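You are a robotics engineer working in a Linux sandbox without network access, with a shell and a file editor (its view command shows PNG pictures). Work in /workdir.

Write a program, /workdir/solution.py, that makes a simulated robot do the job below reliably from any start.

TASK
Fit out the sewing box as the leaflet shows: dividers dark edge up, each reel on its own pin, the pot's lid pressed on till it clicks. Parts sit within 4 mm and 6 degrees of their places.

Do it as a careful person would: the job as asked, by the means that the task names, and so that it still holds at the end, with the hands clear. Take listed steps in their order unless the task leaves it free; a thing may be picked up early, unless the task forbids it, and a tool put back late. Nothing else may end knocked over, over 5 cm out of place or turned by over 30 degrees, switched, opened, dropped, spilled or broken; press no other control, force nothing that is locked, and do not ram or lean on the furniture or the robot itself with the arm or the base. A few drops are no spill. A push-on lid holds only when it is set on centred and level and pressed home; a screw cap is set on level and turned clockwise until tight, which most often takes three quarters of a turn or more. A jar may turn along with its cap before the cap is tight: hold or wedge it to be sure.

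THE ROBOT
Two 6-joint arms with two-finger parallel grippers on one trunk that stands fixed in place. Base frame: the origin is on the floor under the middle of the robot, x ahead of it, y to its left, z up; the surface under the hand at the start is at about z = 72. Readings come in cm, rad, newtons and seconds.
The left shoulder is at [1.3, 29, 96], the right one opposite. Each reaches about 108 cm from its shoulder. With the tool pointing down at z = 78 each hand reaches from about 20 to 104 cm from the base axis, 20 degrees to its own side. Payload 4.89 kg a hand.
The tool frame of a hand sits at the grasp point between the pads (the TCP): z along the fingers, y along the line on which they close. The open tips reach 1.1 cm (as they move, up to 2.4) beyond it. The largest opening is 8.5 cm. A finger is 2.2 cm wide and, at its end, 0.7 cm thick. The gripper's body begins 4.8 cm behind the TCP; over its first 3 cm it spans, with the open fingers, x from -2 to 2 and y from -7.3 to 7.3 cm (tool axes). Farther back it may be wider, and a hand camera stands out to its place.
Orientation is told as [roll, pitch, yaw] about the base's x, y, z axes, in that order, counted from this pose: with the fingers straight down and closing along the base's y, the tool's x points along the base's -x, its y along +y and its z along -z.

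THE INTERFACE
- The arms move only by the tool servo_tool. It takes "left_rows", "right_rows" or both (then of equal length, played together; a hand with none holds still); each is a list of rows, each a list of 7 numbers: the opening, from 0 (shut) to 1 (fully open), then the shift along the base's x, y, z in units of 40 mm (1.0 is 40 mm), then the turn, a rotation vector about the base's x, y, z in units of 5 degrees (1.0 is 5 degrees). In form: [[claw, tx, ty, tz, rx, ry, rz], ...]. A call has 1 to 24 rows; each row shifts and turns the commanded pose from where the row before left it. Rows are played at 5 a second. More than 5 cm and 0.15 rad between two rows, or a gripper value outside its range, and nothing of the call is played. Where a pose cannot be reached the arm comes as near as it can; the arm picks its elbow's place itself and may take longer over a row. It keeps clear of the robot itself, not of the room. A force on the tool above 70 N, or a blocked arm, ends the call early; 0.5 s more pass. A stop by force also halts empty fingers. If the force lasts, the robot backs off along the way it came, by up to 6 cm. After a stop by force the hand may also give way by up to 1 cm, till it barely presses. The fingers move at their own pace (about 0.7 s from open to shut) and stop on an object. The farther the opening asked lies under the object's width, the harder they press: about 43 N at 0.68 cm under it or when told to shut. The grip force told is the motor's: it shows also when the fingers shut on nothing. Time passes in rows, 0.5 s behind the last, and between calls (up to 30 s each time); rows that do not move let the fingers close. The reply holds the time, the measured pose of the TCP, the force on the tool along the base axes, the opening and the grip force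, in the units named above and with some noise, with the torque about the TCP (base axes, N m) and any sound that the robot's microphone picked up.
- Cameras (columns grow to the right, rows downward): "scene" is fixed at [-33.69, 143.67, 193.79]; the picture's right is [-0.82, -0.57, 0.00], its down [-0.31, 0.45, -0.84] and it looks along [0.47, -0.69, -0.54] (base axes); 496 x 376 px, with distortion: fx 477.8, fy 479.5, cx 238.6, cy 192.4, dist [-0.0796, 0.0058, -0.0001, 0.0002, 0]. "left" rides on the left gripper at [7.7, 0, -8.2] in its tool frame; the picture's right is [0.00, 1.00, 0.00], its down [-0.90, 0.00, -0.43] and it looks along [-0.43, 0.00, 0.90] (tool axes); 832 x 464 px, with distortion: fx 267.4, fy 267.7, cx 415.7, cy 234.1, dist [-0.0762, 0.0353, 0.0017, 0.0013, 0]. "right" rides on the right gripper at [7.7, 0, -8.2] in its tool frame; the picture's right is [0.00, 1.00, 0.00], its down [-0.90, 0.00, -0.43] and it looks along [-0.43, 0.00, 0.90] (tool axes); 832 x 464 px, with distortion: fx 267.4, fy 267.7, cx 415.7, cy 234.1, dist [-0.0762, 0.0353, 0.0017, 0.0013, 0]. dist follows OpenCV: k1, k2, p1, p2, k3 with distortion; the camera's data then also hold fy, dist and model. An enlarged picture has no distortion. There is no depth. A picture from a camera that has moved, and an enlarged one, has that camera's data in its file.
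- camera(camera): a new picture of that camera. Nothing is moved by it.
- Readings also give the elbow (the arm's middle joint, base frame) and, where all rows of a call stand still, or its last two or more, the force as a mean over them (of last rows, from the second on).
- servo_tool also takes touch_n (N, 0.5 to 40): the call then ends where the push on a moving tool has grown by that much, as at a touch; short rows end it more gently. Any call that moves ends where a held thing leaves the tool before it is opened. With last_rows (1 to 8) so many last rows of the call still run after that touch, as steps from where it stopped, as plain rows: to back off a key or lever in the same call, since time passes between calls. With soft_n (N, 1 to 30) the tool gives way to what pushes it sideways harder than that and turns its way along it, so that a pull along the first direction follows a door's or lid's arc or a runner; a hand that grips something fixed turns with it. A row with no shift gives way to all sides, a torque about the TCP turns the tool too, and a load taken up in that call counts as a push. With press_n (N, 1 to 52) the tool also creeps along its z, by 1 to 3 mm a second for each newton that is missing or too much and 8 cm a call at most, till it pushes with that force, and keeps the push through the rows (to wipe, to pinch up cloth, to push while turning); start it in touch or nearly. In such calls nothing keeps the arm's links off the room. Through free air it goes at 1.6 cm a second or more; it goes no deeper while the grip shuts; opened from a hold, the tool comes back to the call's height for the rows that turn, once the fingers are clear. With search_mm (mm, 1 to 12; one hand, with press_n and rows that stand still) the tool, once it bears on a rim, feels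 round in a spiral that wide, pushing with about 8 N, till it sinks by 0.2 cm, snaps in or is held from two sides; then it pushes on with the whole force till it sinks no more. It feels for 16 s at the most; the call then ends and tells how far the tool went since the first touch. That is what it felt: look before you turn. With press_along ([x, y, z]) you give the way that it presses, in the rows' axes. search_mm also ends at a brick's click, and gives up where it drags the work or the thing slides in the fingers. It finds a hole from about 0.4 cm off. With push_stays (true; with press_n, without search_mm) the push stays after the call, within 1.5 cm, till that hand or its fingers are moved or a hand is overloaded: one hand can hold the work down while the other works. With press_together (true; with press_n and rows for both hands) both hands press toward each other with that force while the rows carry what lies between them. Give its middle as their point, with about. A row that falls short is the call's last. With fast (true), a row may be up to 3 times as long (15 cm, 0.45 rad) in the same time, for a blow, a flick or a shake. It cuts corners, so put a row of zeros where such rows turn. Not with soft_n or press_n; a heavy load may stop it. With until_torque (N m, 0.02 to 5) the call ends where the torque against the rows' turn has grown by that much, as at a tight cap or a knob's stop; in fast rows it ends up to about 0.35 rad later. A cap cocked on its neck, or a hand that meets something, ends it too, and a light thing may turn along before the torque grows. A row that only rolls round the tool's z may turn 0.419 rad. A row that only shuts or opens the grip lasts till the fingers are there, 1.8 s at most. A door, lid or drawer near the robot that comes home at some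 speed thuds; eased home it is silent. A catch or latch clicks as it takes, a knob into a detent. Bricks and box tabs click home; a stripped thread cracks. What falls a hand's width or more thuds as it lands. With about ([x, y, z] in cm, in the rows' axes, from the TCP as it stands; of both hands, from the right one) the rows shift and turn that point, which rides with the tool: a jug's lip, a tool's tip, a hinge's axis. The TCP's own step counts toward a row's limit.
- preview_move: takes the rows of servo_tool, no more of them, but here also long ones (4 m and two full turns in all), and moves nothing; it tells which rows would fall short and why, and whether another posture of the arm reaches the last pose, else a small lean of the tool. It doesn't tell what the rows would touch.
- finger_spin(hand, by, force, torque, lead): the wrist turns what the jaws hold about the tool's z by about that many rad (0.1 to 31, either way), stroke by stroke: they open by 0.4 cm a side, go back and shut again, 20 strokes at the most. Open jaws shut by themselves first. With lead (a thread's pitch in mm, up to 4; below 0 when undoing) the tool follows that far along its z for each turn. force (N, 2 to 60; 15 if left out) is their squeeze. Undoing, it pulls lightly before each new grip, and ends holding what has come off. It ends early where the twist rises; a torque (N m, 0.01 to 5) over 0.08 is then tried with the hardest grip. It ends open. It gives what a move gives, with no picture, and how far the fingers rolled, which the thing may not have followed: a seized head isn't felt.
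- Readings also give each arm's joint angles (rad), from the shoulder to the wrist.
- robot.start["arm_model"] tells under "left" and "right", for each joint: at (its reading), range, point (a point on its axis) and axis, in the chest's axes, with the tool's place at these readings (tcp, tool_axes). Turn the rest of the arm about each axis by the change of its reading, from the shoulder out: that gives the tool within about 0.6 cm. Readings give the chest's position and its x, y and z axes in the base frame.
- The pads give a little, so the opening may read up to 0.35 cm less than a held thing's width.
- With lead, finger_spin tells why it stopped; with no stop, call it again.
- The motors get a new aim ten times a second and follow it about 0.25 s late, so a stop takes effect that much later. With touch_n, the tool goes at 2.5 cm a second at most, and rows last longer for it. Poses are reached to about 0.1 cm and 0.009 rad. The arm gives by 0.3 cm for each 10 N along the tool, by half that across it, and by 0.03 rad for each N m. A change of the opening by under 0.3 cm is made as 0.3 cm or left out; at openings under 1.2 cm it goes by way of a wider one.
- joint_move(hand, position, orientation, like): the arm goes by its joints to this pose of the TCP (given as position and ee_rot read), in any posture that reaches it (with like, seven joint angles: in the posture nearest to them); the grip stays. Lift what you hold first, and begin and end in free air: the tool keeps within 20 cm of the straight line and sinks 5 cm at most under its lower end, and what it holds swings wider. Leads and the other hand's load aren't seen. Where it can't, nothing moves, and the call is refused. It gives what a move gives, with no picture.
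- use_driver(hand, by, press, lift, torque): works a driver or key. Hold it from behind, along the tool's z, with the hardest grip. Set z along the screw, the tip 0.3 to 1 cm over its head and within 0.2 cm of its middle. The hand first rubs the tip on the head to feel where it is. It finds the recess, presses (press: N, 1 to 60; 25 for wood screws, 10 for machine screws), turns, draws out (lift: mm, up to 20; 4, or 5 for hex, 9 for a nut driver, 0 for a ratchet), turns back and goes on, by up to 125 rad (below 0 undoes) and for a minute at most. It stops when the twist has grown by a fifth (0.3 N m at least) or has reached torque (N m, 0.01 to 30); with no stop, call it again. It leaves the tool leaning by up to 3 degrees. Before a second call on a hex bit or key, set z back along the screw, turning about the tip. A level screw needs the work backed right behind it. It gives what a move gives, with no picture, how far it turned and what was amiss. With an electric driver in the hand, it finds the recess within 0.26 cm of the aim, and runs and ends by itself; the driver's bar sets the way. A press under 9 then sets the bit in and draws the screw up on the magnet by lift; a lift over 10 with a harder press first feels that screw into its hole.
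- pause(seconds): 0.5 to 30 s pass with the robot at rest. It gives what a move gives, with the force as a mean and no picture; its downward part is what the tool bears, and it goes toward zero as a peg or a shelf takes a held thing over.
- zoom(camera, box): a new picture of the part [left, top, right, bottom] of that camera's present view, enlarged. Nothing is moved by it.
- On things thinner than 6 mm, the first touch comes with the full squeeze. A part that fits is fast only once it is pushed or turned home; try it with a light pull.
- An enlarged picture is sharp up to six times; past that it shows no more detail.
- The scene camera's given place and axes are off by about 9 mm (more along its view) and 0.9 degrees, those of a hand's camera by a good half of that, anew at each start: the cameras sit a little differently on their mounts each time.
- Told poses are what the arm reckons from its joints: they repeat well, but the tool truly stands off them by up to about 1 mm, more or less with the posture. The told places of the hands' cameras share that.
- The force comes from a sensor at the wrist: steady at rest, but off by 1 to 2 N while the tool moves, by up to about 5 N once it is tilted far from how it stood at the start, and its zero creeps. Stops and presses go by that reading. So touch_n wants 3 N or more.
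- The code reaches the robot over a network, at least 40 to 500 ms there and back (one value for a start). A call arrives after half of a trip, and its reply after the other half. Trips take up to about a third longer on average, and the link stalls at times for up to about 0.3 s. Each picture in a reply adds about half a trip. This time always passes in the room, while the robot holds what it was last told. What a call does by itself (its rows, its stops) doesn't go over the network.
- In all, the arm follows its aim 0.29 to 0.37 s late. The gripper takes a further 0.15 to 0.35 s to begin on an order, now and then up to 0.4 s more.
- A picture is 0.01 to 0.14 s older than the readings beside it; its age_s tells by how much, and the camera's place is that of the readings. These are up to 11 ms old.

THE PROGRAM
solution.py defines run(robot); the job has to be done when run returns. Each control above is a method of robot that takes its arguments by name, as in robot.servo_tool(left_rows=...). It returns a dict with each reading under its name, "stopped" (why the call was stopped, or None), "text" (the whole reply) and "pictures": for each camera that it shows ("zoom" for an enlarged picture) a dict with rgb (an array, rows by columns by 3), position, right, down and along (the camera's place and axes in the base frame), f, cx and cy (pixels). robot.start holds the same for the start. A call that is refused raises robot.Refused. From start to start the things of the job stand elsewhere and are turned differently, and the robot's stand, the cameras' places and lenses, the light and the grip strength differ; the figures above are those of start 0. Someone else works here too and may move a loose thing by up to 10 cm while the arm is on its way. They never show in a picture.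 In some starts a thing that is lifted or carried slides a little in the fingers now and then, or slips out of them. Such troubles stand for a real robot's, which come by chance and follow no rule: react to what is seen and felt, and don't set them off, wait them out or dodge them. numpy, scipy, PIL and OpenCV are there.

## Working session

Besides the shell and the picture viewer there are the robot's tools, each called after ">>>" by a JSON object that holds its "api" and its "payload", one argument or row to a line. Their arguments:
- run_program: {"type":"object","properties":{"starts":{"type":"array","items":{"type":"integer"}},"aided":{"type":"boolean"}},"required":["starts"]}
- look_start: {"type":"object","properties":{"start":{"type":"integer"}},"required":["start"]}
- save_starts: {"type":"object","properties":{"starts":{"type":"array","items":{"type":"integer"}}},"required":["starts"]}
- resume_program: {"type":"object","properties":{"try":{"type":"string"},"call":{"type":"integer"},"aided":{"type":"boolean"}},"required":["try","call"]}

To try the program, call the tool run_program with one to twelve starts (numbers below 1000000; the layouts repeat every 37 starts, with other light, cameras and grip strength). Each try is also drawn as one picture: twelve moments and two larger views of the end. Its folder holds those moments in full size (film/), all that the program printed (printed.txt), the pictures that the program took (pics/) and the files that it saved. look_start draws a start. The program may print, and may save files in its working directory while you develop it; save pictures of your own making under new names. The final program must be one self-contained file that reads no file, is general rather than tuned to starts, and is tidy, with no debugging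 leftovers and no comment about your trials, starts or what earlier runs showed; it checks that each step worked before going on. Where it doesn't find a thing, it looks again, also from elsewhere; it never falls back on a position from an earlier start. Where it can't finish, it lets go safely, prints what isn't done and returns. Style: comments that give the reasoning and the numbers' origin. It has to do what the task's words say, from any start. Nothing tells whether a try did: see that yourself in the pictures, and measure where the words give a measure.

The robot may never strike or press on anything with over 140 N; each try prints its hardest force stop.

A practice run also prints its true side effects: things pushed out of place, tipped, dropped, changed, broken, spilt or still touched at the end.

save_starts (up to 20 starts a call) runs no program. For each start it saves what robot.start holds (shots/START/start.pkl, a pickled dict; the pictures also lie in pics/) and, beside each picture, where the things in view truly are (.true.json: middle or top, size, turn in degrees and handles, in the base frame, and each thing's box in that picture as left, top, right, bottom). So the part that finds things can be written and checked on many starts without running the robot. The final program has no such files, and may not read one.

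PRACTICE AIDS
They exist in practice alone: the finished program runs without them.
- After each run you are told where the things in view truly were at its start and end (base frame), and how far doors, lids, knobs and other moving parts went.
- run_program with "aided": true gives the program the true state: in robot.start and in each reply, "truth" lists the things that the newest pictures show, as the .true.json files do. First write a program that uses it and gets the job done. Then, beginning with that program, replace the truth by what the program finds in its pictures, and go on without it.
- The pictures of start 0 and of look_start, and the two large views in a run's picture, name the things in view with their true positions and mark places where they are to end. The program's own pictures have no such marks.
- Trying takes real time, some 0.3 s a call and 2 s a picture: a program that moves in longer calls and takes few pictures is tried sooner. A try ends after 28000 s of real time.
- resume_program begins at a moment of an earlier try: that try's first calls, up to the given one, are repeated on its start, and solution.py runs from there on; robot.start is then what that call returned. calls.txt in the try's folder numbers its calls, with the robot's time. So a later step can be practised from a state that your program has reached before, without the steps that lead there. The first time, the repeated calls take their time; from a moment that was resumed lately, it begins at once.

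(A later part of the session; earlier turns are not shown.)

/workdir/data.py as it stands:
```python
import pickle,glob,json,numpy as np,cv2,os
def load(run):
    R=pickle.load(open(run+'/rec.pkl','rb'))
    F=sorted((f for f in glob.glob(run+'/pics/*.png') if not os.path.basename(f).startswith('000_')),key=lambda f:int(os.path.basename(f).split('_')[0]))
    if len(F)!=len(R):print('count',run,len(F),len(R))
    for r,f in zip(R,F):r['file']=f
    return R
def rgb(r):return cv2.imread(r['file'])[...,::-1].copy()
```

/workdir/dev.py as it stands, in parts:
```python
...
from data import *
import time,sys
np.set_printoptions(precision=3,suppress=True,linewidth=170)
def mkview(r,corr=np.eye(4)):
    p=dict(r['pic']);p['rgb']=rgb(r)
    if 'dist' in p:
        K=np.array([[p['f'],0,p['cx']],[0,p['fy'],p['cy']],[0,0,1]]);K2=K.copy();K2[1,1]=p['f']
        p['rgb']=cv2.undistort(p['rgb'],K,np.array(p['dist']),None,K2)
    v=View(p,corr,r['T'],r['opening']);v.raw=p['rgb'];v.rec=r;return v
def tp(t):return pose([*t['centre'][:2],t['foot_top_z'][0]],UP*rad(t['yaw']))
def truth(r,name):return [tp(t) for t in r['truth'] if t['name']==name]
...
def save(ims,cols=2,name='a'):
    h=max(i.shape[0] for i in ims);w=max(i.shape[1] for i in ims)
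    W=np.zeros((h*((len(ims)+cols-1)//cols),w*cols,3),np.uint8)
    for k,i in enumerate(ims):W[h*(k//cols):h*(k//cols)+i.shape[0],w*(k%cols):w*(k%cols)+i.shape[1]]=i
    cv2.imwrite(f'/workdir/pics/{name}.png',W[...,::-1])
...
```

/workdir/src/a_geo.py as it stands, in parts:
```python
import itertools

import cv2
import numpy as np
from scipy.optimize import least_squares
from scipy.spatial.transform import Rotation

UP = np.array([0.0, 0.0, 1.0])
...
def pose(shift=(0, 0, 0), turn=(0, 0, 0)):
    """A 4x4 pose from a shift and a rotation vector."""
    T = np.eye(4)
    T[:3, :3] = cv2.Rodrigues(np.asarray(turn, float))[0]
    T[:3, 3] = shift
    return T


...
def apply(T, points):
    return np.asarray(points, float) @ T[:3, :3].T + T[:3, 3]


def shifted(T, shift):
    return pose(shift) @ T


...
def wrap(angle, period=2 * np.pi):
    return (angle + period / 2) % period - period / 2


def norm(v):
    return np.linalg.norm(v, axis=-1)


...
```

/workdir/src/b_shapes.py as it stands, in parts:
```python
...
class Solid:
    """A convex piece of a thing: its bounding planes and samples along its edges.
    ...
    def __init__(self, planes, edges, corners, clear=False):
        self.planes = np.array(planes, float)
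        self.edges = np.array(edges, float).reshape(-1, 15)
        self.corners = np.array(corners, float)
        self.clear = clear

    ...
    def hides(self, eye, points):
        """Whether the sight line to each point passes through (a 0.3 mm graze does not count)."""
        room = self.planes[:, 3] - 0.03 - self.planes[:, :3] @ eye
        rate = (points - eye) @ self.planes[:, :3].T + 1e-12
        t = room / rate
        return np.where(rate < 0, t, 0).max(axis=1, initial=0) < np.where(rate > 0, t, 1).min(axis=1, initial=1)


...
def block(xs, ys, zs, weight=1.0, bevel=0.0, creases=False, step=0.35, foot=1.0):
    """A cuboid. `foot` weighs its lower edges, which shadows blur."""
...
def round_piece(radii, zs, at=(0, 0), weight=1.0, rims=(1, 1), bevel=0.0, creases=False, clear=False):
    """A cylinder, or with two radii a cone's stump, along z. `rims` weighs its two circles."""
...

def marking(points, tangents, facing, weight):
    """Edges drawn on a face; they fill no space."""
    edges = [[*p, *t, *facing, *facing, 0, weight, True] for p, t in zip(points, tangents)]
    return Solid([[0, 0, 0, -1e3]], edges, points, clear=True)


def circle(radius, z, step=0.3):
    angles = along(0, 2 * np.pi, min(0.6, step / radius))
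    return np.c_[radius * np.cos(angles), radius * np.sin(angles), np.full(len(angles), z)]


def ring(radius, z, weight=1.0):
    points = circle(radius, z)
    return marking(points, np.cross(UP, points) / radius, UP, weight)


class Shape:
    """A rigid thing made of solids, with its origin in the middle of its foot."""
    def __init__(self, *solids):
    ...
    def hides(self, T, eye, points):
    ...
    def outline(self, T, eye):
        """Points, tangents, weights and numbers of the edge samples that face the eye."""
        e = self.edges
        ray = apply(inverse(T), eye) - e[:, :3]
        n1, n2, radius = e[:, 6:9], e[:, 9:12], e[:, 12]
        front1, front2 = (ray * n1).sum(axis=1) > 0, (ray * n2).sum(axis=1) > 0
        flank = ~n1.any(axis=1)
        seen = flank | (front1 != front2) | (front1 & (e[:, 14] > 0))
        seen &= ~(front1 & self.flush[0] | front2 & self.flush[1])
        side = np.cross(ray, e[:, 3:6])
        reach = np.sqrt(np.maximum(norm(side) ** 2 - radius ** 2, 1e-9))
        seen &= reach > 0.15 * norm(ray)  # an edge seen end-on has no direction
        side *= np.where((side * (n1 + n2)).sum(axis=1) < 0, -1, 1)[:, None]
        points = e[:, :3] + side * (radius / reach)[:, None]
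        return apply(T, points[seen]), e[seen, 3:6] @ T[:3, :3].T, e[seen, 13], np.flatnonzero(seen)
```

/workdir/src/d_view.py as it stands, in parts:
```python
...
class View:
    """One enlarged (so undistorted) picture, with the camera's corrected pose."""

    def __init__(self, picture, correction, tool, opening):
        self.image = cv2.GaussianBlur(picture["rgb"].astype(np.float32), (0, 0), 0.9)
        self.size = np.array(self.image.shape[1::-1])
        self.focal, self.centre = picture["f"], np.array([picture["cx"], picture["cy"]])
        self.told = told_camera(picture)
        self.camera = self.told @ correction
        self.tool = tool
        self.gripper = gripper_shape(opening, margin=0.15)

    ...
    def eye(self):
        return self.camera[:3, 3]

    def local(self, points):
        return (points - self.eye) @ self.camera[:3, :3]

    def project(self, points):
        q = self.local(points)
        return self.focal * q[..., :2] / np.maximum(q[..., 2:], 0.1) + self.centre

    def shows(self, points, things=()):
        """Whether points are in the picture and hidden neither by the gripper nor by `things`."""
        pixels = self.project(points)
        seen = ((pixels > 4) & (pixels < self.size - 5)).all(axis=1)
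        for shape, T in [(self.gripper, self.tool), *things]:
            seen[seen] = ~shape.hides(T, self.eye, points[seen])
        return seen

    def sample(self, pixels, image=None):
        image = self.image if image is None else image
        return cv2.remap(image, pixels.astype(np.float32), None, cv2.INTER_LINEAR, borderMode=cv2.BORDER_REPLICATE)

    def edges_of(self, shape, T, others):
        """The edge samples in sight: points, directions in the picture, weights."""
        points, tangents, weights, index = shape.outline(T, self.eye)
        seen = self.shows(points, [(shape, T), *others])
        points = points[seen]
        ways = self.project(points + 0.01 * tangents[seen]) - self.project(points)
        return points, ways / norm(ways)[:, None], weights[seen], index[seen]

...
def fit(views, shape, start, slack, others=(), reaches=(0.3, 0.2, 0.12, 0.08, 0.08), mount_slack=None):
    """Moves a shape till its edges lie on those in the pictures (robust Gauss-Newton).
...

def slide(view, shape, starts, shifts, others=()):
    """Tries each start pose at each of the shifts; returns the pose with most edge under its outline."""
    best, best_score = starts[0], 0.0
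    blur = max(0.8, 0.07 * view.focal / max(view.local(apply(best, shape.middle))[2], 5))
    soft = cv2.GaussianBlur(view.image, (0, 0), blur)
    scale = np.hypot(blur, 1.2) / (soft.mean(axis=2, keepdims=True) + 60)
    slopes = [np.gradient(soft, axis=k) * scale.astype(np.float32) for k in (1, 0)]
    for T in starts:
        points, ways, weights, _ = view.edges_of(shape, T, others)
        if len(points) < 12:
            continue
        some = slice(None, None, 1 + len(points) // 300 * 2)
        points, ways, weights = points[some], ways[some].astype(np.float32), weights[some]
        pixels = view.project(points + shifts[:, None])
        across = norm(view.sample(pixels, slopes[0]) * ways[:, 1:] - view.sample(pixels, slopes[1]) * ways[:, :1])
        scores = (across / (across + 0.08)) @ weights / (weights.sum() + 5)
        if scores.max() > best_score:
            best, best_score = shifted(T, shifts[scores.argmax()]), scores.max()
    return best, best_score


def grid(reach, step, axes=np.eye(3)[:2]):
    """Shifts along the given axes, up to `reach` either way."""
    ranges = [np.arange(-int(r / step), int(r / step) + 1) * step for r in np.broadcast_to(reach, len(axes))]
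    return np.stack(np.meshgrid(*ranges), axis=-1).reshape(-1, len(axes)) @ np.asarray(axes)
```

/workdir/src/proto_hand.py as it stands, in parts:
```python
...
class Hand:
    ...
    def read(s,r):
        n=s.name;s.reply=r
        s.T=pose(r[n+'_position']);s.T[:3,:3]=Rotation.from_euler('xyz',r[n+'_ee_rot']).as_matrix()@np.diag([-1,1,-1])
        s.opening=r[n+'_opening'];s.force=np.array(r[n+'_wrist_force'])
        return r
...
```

```bash
cd /workdir && python - <<'E'
s=open('src/a_geo.py').read()
s=s.replace("import itertools\n","import itertools\nfrom dataclasses import dataclass\n").replace("from scipy.optimize import least_squares\n","from scipy.spatial import ConvexHull\n")
open('src/a_geo.py','w').write(s)
s=open('dev.py').read()
s=s.replace("import time,sys","import time,sys\nfrom scipy.optimize import least_squares")
s=s.replace("def mkview(r,corr=np.eye(4)):","def mkview(r,corr=np.eye(4),gains=np.ones(3)):").replace("View(p,corr,r['T']","View(p,corr,gains,r['T']")
open('dev.py','w').write(s)
s=open('src/b_shapes.py').read()
a=s.index("        side = np.cross(ray, e[:, 3:6])")
s=s[:a]+'''        # On a rounded edge the outline lies where the sight line grazes it.
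        side = np.cross(ray, e[:, 3:6])
        distance = norm(side)[:, None] + 1e-9
        seen &= distance[:, 0] - radius > 0.1 * norm(ray)  # an edge seen end-on has no direction
        sine = np.minimum(radius[:, None] / distance, 1)
        toward = np.cross(e[:, 3:6], side)
        side *= np.where((side * (n1 + n2)).sum(axis=1) < 0, -1, 1)[:, None]
        points = e[:, :3] + sine * (np.sqrt(1 - sine ** 2) * side + sine * toward)
        return apply(T, points[seen]), e[seen, 3:6] @ T[:3, :3].T, e[seen, 13], np.flatnonzero(seen)
'''
s=s.replace('''def marking(''','''def lump(points):
    """The hull of some points: it hides and obstructs, but has no sharp edges."""
    return Solid(ConvexHull(points).equations * [1, 1, 1, -1], [], points)


def marking(''')
s=s.replace('''def ring(radius, z, weight=1.0):
    points = circle(radius, z)
    return marking(points, np.cross(UP, points) / radius, UP, weight)
''','''def line(start, end, count):
    return np.linspace(start, end, count)


def loop(points, weight=1.0):
    tangents = np.roll(points, -1, axis=0) - np.roll(points, 1, axis=0)
    return marking(points, tangents / norm(tangents)[:, None], UP, weight)
''')
open('src/b_shapes.py','w').write(s)

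s=open('src/d_view.py').read()
s=s.replace("def __init__(self, picture, correction, tool, opening):","def __init__(self, picture, correction, gains, tool, opening):")
s=s.replace('picture["rgb"].astype(np.float32)','(picture["rgb"] * gains).astype(np.float32)')
a=s.index("def slide(");b=s.index("def grid(")
s=s[:a]+'''def slopes_of(image, blur):
    """Colour gradients along columns and rows, relative to the brightness so that shade does not matter."""
    soft = cv2.GaussianBlur(image, (0, 0), blur)
    scale = np.float32(np.hypot(blur, 1.2)) / (soft.mean(axis=2, keepdims=True) + 60)
    return [np.gradient(soft, axis=k) * scale for k in (1, 0)]


def edge_merit(slopes, ways):
    """0 to 1: how clearly an edge runs along `ways`. Saturates, so that a few strong edges do not win."""
    across = norm(slopes[0] * ways[..., 1:] - slopes[1] * ways[..., :1])
    lengthwise = norm(slopes[0] * ways[..., :1] + slopes[1] * ways[..., 1:])
    return across / (across + lengthwise + 0.06)


def slide(views, shape, starts, shifts, others=()):
    """Tries each start pose at each of the shifts; returns the pose with most edge under its outline."""
    scores, totals = np.zeros((len(starts), len(shifts))), np.full((len(starts), 1), 5.0)
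    for view in views:
        distance = max(view.local(apply(starts[0], shape.middle))[2], 8)
        slopes = slopes_of(view.image, max(0.8, 0.06 * view.focal / distance))
        for k, T in enumerate(starts):
            points, ways, weights, _ = view.edges_of(shape, T, others)
            if len(points):
                some = slice(None, None, 1 + len(points) // 300 * 2)
                pixels = view.project(points[some] + shifts[:, None])
                scores[k] += edge_merit([view.sample(pixels, s) for s in slopes], np.float32(ways[some])) @ weights[some]
                totals[k] += weights[some].sum()
    # Among equals the least shift wins.
    start, shift = np.unravel_index((scores / totals - 0.005 * norm(shifts)).argmax(), scores.shape)
    return shifted(starts[start], shifts[shift])


'''+s[b:]
open('src/d_view.py','w').write(s)
E
cat > src/c_models.py <<'E'


# --------------------------------------------------------------------------- the kit
# Sizes are in cm, as measured on the parts. The box's axes: x to the right, y to the back.

TABLE = 72.0  # nominal; each hand measures it anew on the box
TRAY_FLOOR = 0.5
FLOOR, RIM, PIN_TOP, PEG_TOP = 1.0, 3.8, 4.4, 5.4
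PITCH_X, PITCH_Y = 7.0, 5.4  # from one compartment to the next


@dataclass(eq=False)
class Kind:
    """What a sort of thing looks like and how it is held."""
    shape: Shape
    paint: list  # (colour, points on the surface, the share of them that should show it)
    period: float = 0.0  # the turn about z after which it is the same again; 0 if it is round
    width: float = 0.0  # between the pads
    clear: float = 0.0  # the fingertips stay this far over its foot, to clear what stands round its place
    grip_x: float = 0.0  # where along its length it is held
    entry: float = RIM  # the height over the table at which its foot first meets its place

    @property
    def height(self):
        return self.shape.corners[:, 2].max()


def box_kind():
    solids = [block((-11.2, 11.2), (-8.8, 8.8), (0, FLOOR), weight=0)]
    for s in (-1, 1):
        # Walls, a rail for the pot, and the lining that is cut by the dividers' grooves.
        solids += [block((-11.3, 11.3), (s * 8.2, s * 8.9), (0, RIM), 0.4, 0.1, step=0.5, foot=0),
                   block((s * 10.6, s * 11.3), (-8.2, 8.2), (0, RIM), 0.4, 0.1, step=0.5, foot=0),
                   block((s * 2.28, s * 3.08), (-7.38, -3.4), (FLOOR, 1.85), 0.5, 0.1, step=0.5, foot=0)]
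        solids += [block(xs, (s * 7.8, s * 8.2), (FLOOR, RIM), 0.6, creases=True, step=0.5)
                   for xs in ((-10.6, -3.79), (-3.21, 3.21), (3.79, 10.6))]
        solids += [block((s * 10.2, s * 10.6), ys, (FLOOR, RIM), 0.6, creases=True, step=0.5)
                   for ys in ((-7.8, -2.99), (-2.41, 2.41), (2.99, 7.8))]
    posts = [(x, y, 0.32, PIN_TOP) for x in (-1, 0, 1) for y in (0, 1)] + [(1, -1, 0.6, PEG_TOP)]
    for x, y, radius, top in posts:
        at = (x * PITCH_X, y * PITCH_Y)
        solids += [round_piece(radius, (FLOOR, top - 0.25), at, rims=(0, 1)),
                   round_piece((radius, radius - 0.1), (top - 0.25, top), at, weight=0, rims=(0, 1))]
    corners = np.array([(-10.7, -8.3, RIM), (10.7, -8.3, RIM), (10.7, 8.3, RIM), (-10.7, 8.3, RIM)])
    rim = np.vstack([line(a, b, 8) for a, b in zip(corners, np.roll(corners, 1, axis=0))])
    return Kind(Shape(*solids), [("dark wood", rim, 0.6), ("felt", circle(3.5, FLOOR, 1.5), 0.6)], 2 * np.pi)


def divider_kind(half, notch, notches_up):
    ys, top = (-0.25, 0.25), RIM - FLOOR
    cut = 0.44 if notches_up else 0.29  # a notch flares at its mouth
    cut_up, whole = [(-half, -notch - cut), (cut - notch, notch - cut), (notch + cut, half)], [(-half, half)]
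    upper, lower = (cut_up, whole) if notches_up else (whole, cut_up)
    solids = [block(xs, ys, (top / 2, top), creases=True, foot=0) for xs in upper]
    solids += [block(xs, ys, (0, top / 2), 0.3) for xs in lower]
    # Only the few cross edges fix it lengthwise, so they are sampled densely.
    solids += [marking(line((x, -0.15, top), (x, 0.15, top), 4), [(0, 1, 0)] * 4, UP, 3 if abs(x) == half else 1)
               for x in np.ravel(upper)]
    paint = [("dark wood", line((s * 0.5, 0, top), (s * (half - 0.3), 0, top), 10), 0.4) for s in (-1, 1)]
    # Held this far off its middle, one end lies right under the camera and can be measured.
    return Kind(Shape(*solids), paint, np.pi, width=0.5, clear=1.1, grip_x=min(0, 9.0 - half))


def reel_kind(colour):
    shape = Shape(round_piece(1.46, (4.1, 4.4), weight=0, rims=(0, 1), creases=True),
                  round_piece(1.42, (0.3, 4.1), weight=0.6, rims=(0, 0)),
                  round_piece(1.46, (0, 0.3), weight=0, rims=(0.6, 0)),
                  loop(circle(1.3, 4.42)), loop(circle(0.38, 4.42)))
    paint = [(colour, circle(0.85, 4.42, 0.7), 0.9), (colour + " thread", circle(1.45, 3.0, 0.8), 0.5)]
    return Kind(shape, paint, width=2.9, clear=2.4, entry=PIN_TOP)


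def cushion_kind():
    def oval(scale, z, step):
        spokes = circle(1, 0, step)
        return np.sign(spokes) * abs(spokes) ** 0.65 * [2.1 * scale, 2.9 * scale, 0] + z * UP

    dome = np.vstack([oval(scale, z, 0.4) for scale, z in ((1, 4.0), (0.93, 4.7), (0.7, 5.3), (0.3, 5.6))])
    shape = Shape(block((-2.3, 2.3), (-3.1, 3.1), (0, 4), bevel=0.15, foot=0.6), lump(dome), loop(oval(1, 4.02, 0.15), 0.5))
    return Kind(shape, [("pink", oval(0.6, 5.45, 0.5), 0.8)], np.pi, width=6.2, clear=2.95)


BOX = box_kind()
LONG = divider_kind(10.55, PITCH_X / 2, notches_up=True)
SHORT = divider_kind(8.15, PITCH_Y / 2, notches_up=False)
CUSHION = cushion_kind()
BUTTONS = np.vstack([circle(r, 1.8, 0.5) for r in (0.7, 1.3)])
POT = Kind(Shape(round_piece(2.16, (0, 4.03), rims=(0.7, 1), clear=True), loop(circle(1.81, 4.2), 0.7)),
           [("blue", BUTTONS, 0.05), ("red", BUTTONS, 0.08)], width=4.3, clear=2.95)
THIMBLE = Kind(Shape(round_piece((0.91, 0.84), (0, 1.72)),
                     round_piece((0.84, 0.66), (1.72, 2.2), weight=0, rims=(0, 1), creases=True)),
               [("brass", np.vstack([circle(0.4, 2.2), circle(0.78, 1.95)]), 0.5)], width=1.8, clear=0.5, entry=PEG_TOP)
LID = Kind(Shape(round_piece((2.41, 2.45), (0, 0.95), weight=0, rims=(0.3, 0)),
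                 round_piece((2.45, 2.38), (0.95, 1.1), weight=0, rims=(0, 1), creases=True)),
           [("red", np.vstack([circle(0.3, 1.1), circle(1.9, 1.1, 1)]), 0.9)], width=4.85, clear=0.2, entry=FLOOR + 4.2)


def tip_reach(opening):
    """How far the fingertips stand beyond the TCP: the fingers swing on an arc as they open."""
    return np.interp(opening, [0, 1.7, 2.9, 4.25, 5.1, 6.45, 8.52], [2.42, 2.44, 2.38, 2.23, 2.08, 1.8, 1.09])


def gripper_shape(opening, margin=0.0):
    """Pads, their holders, the linkage and the body, in the tool frame."""
    y, tip, m = opening / 2, tip_reach(opening), margin
    solids = [block((-3.2, 3.2), (-7.3, 7.3), (-7, -5.5), weight=0)]
    for s in (-1, 1):
        solids += [block((-1.1 - m, 1.1 + m), (s * (y - m / 3), s * (y + 0.7 + m)), (tip - 3.8, tip + m), weight=0),
                   block((-0.8 - m, 0.8 + m), (s * y, s * (y + 1.4 + m)), (tip - 3.8, tip - 0.2 + m), weight=0),
                   block((-1.4 - m, 1.4 + m), (s * (y - m / 3), s * (y + 2.1 + m)), (-6, tip - 3.3 + m), weight=0)]
        solids += [block((-2 - m, 2 + m), (s * min(y, 1.2 + k), s * (min(y + out, 7.3) + m)), (-6, tip - back + m), weight=0)
                   for k, out, back in ((4, 3.8, 4.0), (3, 5.0, 5.0), (1.5, 7.3, 6.0))]
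    return Shape(*solids)
E
cat > src/e_find.py <<'E'


# --------------------------------------------------------------------------- finding things

# Hue range in degrees and least saturation, after the colour cast has been taken out.
COLOURS = {
    "red": (-5, 12, 0.4), "red thread": (-8, 12, 0.45),
    "orange": (20, 39, 0.5), "orange thread": (14, 28, 0.6),
    "yellow": (43, 62, 0.35), "yellow thread": (35, 55, 0.55),
    "green": (85, 150, 0.2), "green thread": (70, 150, 0.3),
    "blue": (190, 235, 0.2), "blue thread": (190, 235, 0.15),
    "purple": (255, 325, 0.15), "purple thread": (255, 350, 0.15),
    "pink": (-28, -4, 0.25), "brass": (38, 56, 0.42), "dark wood": (0, 25, 0.12), "felt": (65, 150, 0.12),
}
TABLE_TINT = np.array([1.0, 0.79, 0.52])  # the oak top, which serves as the grey card


def colour_match(image, colour):
    """0 to 1 for each pixel; the borders of a class are soft, 5 degrees and 0.1 wide."""
    low, high, least = COLOURS[colour]
    hue, saturation, value = cv2.split(cv2.cvtColor(image, cv2.COLOR_RGB2HSV))
    outside = abs(wrap(hue - (low + high) / 2, 360)) - (high - low) / 2
    return np.clip(1 - outside / 5, 0, 1) * np.clip(1 + (saturation - least) / 0.1, 0, 1) * (value > 25)


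def paint_match(views, kind, T, others):
    """0 to 1: whether the thing's colours are where they should be. A colour out of sight counts as half."""
    scores = []
    for colour, points, share in kind.paint:
        points, found = apply(T, points), []
        for view in views:
            matches = colour_match(view.sample(view.project(points)[None]), colour)[0]
            found += list(matches[view.shows(points, [(kind.shape, T), *others])])
        if len(found) > 2:
            scores.append(min(1, np.mean(found) / share))
    return (np.mean(scores) + min(scores)) / 2 if scores else 0.0


def scan(view, kind, rest, reach, count):
    """The likeliest poses within `reach` of the pose `rest`, at any turn about the vertical.

    The picture is redrawn as seen from above, at the height of the thing's top. There the top's
    outline and colours are the same everywhere, so all places can be scored at once.
    """
    shape, middle = kind.shape, apply(rest, kind.shape.middle)
    above = middle + 100 * UP
    points, tangents, weights, _ = shape.outline(rest, above)
    seen = ~shape.hides(rest, above, points)
    middle[2] = np.percentile(points[seen, 2], 70)
    seen = np.flatnonzero(seen & (abs(points[:, 2] - middle[2]) < 0.7))
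    seen = seen[::1 + len(seen) // 160 * 2]
    paint = [(colour, apply(rest, p), share) for colour, p, share in kind.paint]
    paint = [(colour, p[~shape.hides(rest, above, p)], share) for colour, p, share in paint]
    paint = [entry for entry in paint if len(entry[1]) > 2]

    cell = max(0.1, shape.radius / 60, reach / 150)
    inner, border = int(reach / cell), int(1.5 * shape.radius / cell) + 2
    side = 2 * inner + 1
    steps = np.arange(-inner - border, inner + border + 1) * cell
    pixels = view.project(middle + np.stack([*np.meshgrid(steps, steps), np.zeros((len(steps),) * 2)], axis=-1))
    inside = ((pixels > 2) & (pixels < view.size - 3)).all(axis=2)
    blur = 0.4 * cell * view.focal / norm(middle - view.eye)
    plan = view.sample(np.clip(pixels, 0, view.size), cv2.GaussianBlur(view.image, (0, 0), blur))
    slopes = slopes_of(plan, 0.6)
    edges = [cv2.dilate(edge_merit(slopes, np.float32([np.cos(a), np.sin(a)])) * inside, np.ones((3, 3)))
             for a in np.arange(12) * np.pi / 12]
    colours = {colour: np.float32(colour_match(plan, colour) * inside) for colour, _, _ in paint}

    def gather(maps, spots, weights, turn):
        total = np.zeros((side, side), np.float32)
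        offsets = np.rint(apply(turn, spots - middle)[:, :2] / cell).astype(int) + border
        for values, (x, y), weight in zip(maps, offsets, weights / weights.sum()):
            cv2.scaleAdd(values[y:y + side, x:x + side], weight, total, total)
        return total

    period = kind.period if rest[2, 2] > 0.9 else 2 * np.pi
    best, best_turn = np.zeros((side, side), np.float32), np.zeros((side, side))
    for angle in np.arange(0, period + 1e-6, 2 * cell / shape.radius):
        turn = pose(turn=UP * angle)
        bins = np.rint((np.arctan2(tangents[seen, 1], tangents[seen, 0]) + angle) * 12 / np.pi).astype(int) % 12
        score = gather([edges[k] for k in bins], points[seen], weights[seen], turn)
        for colour, spots, share in paint:
            score *= 0.3 + 0.7 * np.minimum(gather(itertools.repeat(colours[colour]), spots, np.ones(len(spots)), turn) / share, 1)
        best_turn[score > best] = angle
        best = np.maximum(best, score)
    found = []
    while len(found) < count and best.max() > 0.2:
        y, x = np.unravel_index(best.argmax(), best.shape)
        found.append(pose(middle + [(x - inner) * cell, (y - inner) * cell, 0], UP * best_turn[y, x]) @ pose(-middle) @ rest)
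        cv2.circle(best, (int(x), int(y)), int(max(1.5, shape.radius / 5) / cell), 0, -1)
    return found


def turned(T, about, turn):
    return pose(about, turn) @ pose(-about) @ T


def locate(views, kind, rest, reach, others=(), count=4):
    """All sightings of a kind near the pose `rest`, as (quality, pose), the best first.

    A candidate from one picture is slid along its sight line till it suits the other pictures too.
    That gives its height, and rules out the parts that are only printed on the leaflet.
    """
    found, shape = [], kind.shape
    for view in views:
        for T in scan(view, kind, rest, reach, count):
            middle = apply(T, shape.middle)
            if any(norm(apply(X, shape.middle) - middle) < 1 and quality > SURE for quality, X in found):
                continue
            ray = (view.eye - middle) / (view.eye - middle)[2]
            turns = (0, -0.15 / shape.radius, 0.15 / shape.radius) if kind.period or T[2, 2] < 0.9 else (0,)
            starts = [turned(T, middle, UP * a) for a in turns]
            T = slide(views, shape, starts, grid((0.25, 0.25, 0.9), 0.12, [(1, 0, 0), (0, 1, 0), ray]), others)
            T, share = fit(views, shape, T, np.r_[0.3, 0.3, 0.3, 0.003 + 0.05 * abs(T[2, :3])], others, (0.15, 0.1, 0.08))
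            found.append((share * paint_match(views, kind, T, others), T))
    return sorted(found, key=lambda sighting: -sighting[0])


SURE = 0.55
E
cat > t.py <<'E'
from dev import *
CAL=pickle.load(open('cal.pkl','rb'))
K={'long divider':LONG,'short divider':SHORT,'pincushion block':CUSHION,'button pot lid':LID,'button pot':POT,'brass thimble':THIMBLE,**{c+' cotton reel':reel_kind(c) for c in 'red orange yellow green blue purple'.split()}}
for s in(1,2,4,8,24,36):
    for r in load(f'runs/007_start{s}'):
        if r['tag']!='trayz':continue
        v=mkview(r,CAL[s,r['hand']][0]);ray=v.camera[:3,:3]@np.r_[(v.size/2-v.centre)/v.focal,1];P=v.eye+ray*(72.5-v.eye[2])/ray[2]
        t0=time.time();out=[]
        for n,k in K.items():
            F=locate([v],k,pose(P),14);tr=[T for T in truth(r,n) if abs(T[:2,3]-P[:2]).max()<14]
            d=lambda A,B:norm((A-B)[:2,3])
            good=[max([q for q,X in F if d(X,T)<.5],default=0) for T in tr];bad=max([q for q,X in F if all(d(X,T)>.5 for T in truth(r,n))],default=0)
            if good or bad>.3:out.append(f"{n[:3]+n[-3:]} {' '.join('%.0f'%(100*g) for g in good)}/{100*bad:.0f}")
        print(s,round(time.time()-t0),', '.join(out))
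E
python t.py
```

```text
1 3 londer 93 92/60, shoder 87 0/83, brable /35
1 3 shoder /31, pinock 86/51, butlid 89/22, butpot 88/23, brable 0/57, redeel 86/11, oraeel 93/27, yeleel 79/2, greeel 98/16, blueel 86/9, pureel 95/9
2 3 londer 94 76/61, shoder 94 97/86, brable /57, oraeel /33, greeel /36
2 4 londer /61, shoder /69, pinock 95/34, butlid 78/35, butpot 91/27, brable 0/45, redeel 74/16, oraeel 85/33, yeleel 69/16, greeel 80/26, blueel 93/0, pureel 86/7
4 3 londer 96 91/60, shoder 85 85/83, brable /64, oraeel /40, greeel /39
4 3 londer /62, shoder /85, pinock 89/42, butlid 82/39, butpot 84/26, brable 0/47, redeel 78/12, oraeel 95/38, yeleel 73/32, greeel 84/18, blueel 64/0, pureel 88/12
8 2 londer 89 92/63, shoder 99 98/86, brable /39, oraeel /36
8 3 londer /35, pinock 91/36, butlid 75/30, butpot 80/22, brable 0/43, redeel 69/22, oraeel 96/18, yeleel 77/23, greeel 98/13, blueel 95/0, pureel 97/7
24 2 londer 89 92/58, shoder 95 0/82, brable /35
24 3 londer /48, shoder /77, pinock 83/35, butlid 73/35, butpot 90/33, brable 0/43, redeel 93/13, oraeel 92/19, yeleel 86/23, greeel 98/14, blueel 92/0, pureel 97/11
36 2 londer 84 90/59, shoder 97 92/83, brable /63, oraeel /38, greeel /31
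36 3 londer /58, shoder /89, pinock 89/51, butlid 88/33, butpot 84/24, brable 47/39, redeel 69/13, oraeel 91/39, yeleel 72/28, greeel 0/77, blueel 82/0, pureel 75/14
```

```bash
cd /workdir && cat > t2.py <<'E'
from dev import *
CAL=pickle.load(open('cal.pkl','rb'));ims=[];G={}
for (s,h),(C,B) in CAL.items():
    o=[]
    for r in load(f'runs/007_start{s}'):
        if r['hand']!=h:continue
        if r['tag']=='calz':
            v=mkview(r,C);P=apply(B,np.vstack([line((-10,y,0),(10,y,0),20) for y in(-14,-13,-12,-11,11,12,13,14)]));P=P[v.shows(P,[(BOX.shape,B)])]
            c=v.sample(v.project(P)[None])[0];o.append(np.median(c/c[:,:1],0))
        if r['tag'] in('trayz','prez brass thimble','overz brass thimble','endz','pre button pot') and truth(r,'brass thimble'):
            v=mkview(r,C);T=truth(r,'brass thimble')[0];c=v.project(apply(T,(0,0,1.1)));k=40*v.local(T[:3,3])[2]/v.focal
            ims.append(cv2.warpAffine(v.raw,np.array([[-k,0,80+k*c[0]],[0,-k,80+k*c[1]]]),(160,160)))
    print(s,h,np.mean(o,0),np.std(o,0));G[s,h]=TABLE_TINT/np.mean(o,0)
pickle.dump(G,open('gains.pkl','wb'))
save(ims,10)
E
python t2.py
```

```text
1 left [1.    0.784 0.512] [0.    0.023 0.02 ]Traceback (most recent call last):
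  File "/workdir/t2.py", line 9, in <module>
    c=v.sample(v.project(P)[None])[0];o.append(np.median(c/c[:,:1],0))
      ~~~~~~~~^^^^^^^^^^^^^^^^^^^^
  File "/workdir/src/d_view.py", line 44, in sample
    return cv2.remap(image, pixels.astype(np.float32), None, cv2.INTER_LINEAR, borderMode=cv2.BORDER_REPLICATE)
           ~~~~~~~~~^^^^^^^^^^^^^^^^^^^^^^^^^^^^^^^^^^^^^^^^^^^^^^^^^^^^^^^^^^^^^^^^^^^^^^^^^^^^^^^^^^^^^^^^^^^
cv2.error: OpenCV(4.12.0) /io/opencv/modules/imgproc/src/imgwarp.cpp:1703: error: (-215:Assertion failed) !_map1.empty() in function 'remap'
```

View /workdir/pics/a.png

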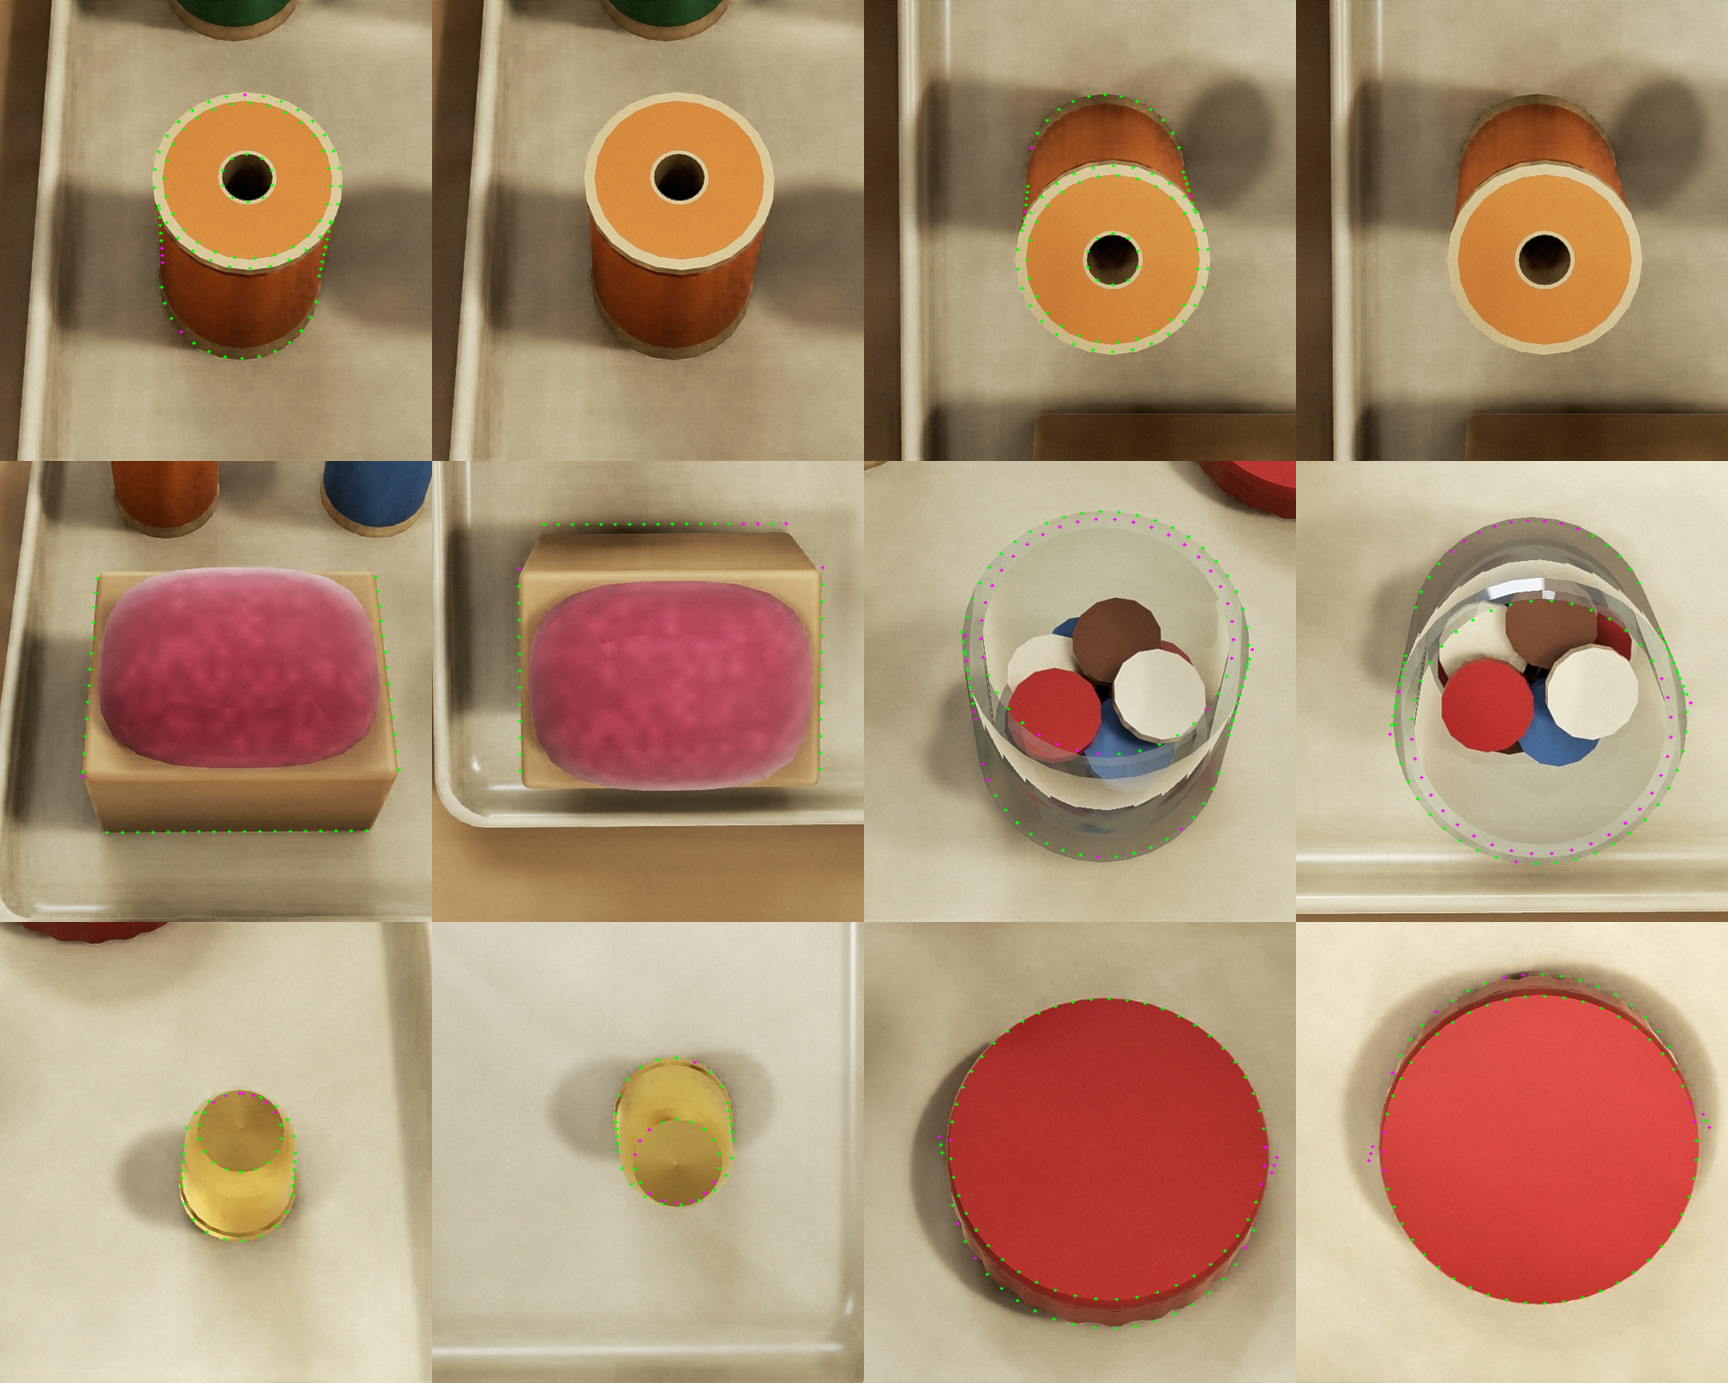

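```bash
cd /workdir && python - <<'E'
s=open('src/d_view.py').read()
s=s.replace('''    def edges_of(''','''    def colours(self, points, things):
        """The colours of those points that are in sight."""
        return self.sample(self.project(points)[None])[0][self.shows(points, things)]

    def edges_of(''')
open('src/d_view.py','w').write(s)
s=open('t2.py').read()
s=s.replace(";P=P[v.shows(P,[(BOX.shape,B)])]","").replace("c=v.sample(v.project(P)[None])[0];o.append(np.median(c/c[:,:1],0))","c=v.colours(P,[(BOX.shape,B)]);len(c) and o.append(np.median(c/c[:,:1],0))")
open('t2.py','w').write(s)
s=open('dev.py').read()
s+="\nif os.path.exists('/workdir/pics/a.png'):os.remove('/workdir/pics/a.png')\n"
open('dev.py','w').write(s)
E
python t2.py
```

```text
1 left [1.    0.784 0.512] [0.    0.023 0.02 ]
1 right [1.    0.801 0.546] [0.    0.028 0.023]
2 left [1.    0.811 0.535] [0.    0.028 0.028]
4 right [1.   0.81 0.54] [0.    0.027 0.02 ]
8 left [1.    0.773 0.492] [0.    0.03  0.024]
8 right [1.    0.795 0.519] [0.    0.026 0.025]
24 left [1.    0.756 0.486] [0.    0.021 0.023]
24 right [1.    0.79  0.526] [0.    0.027 0.02 ]
36 left [1.    0.787 0.52 ] [0.    0.024 0.022]
```

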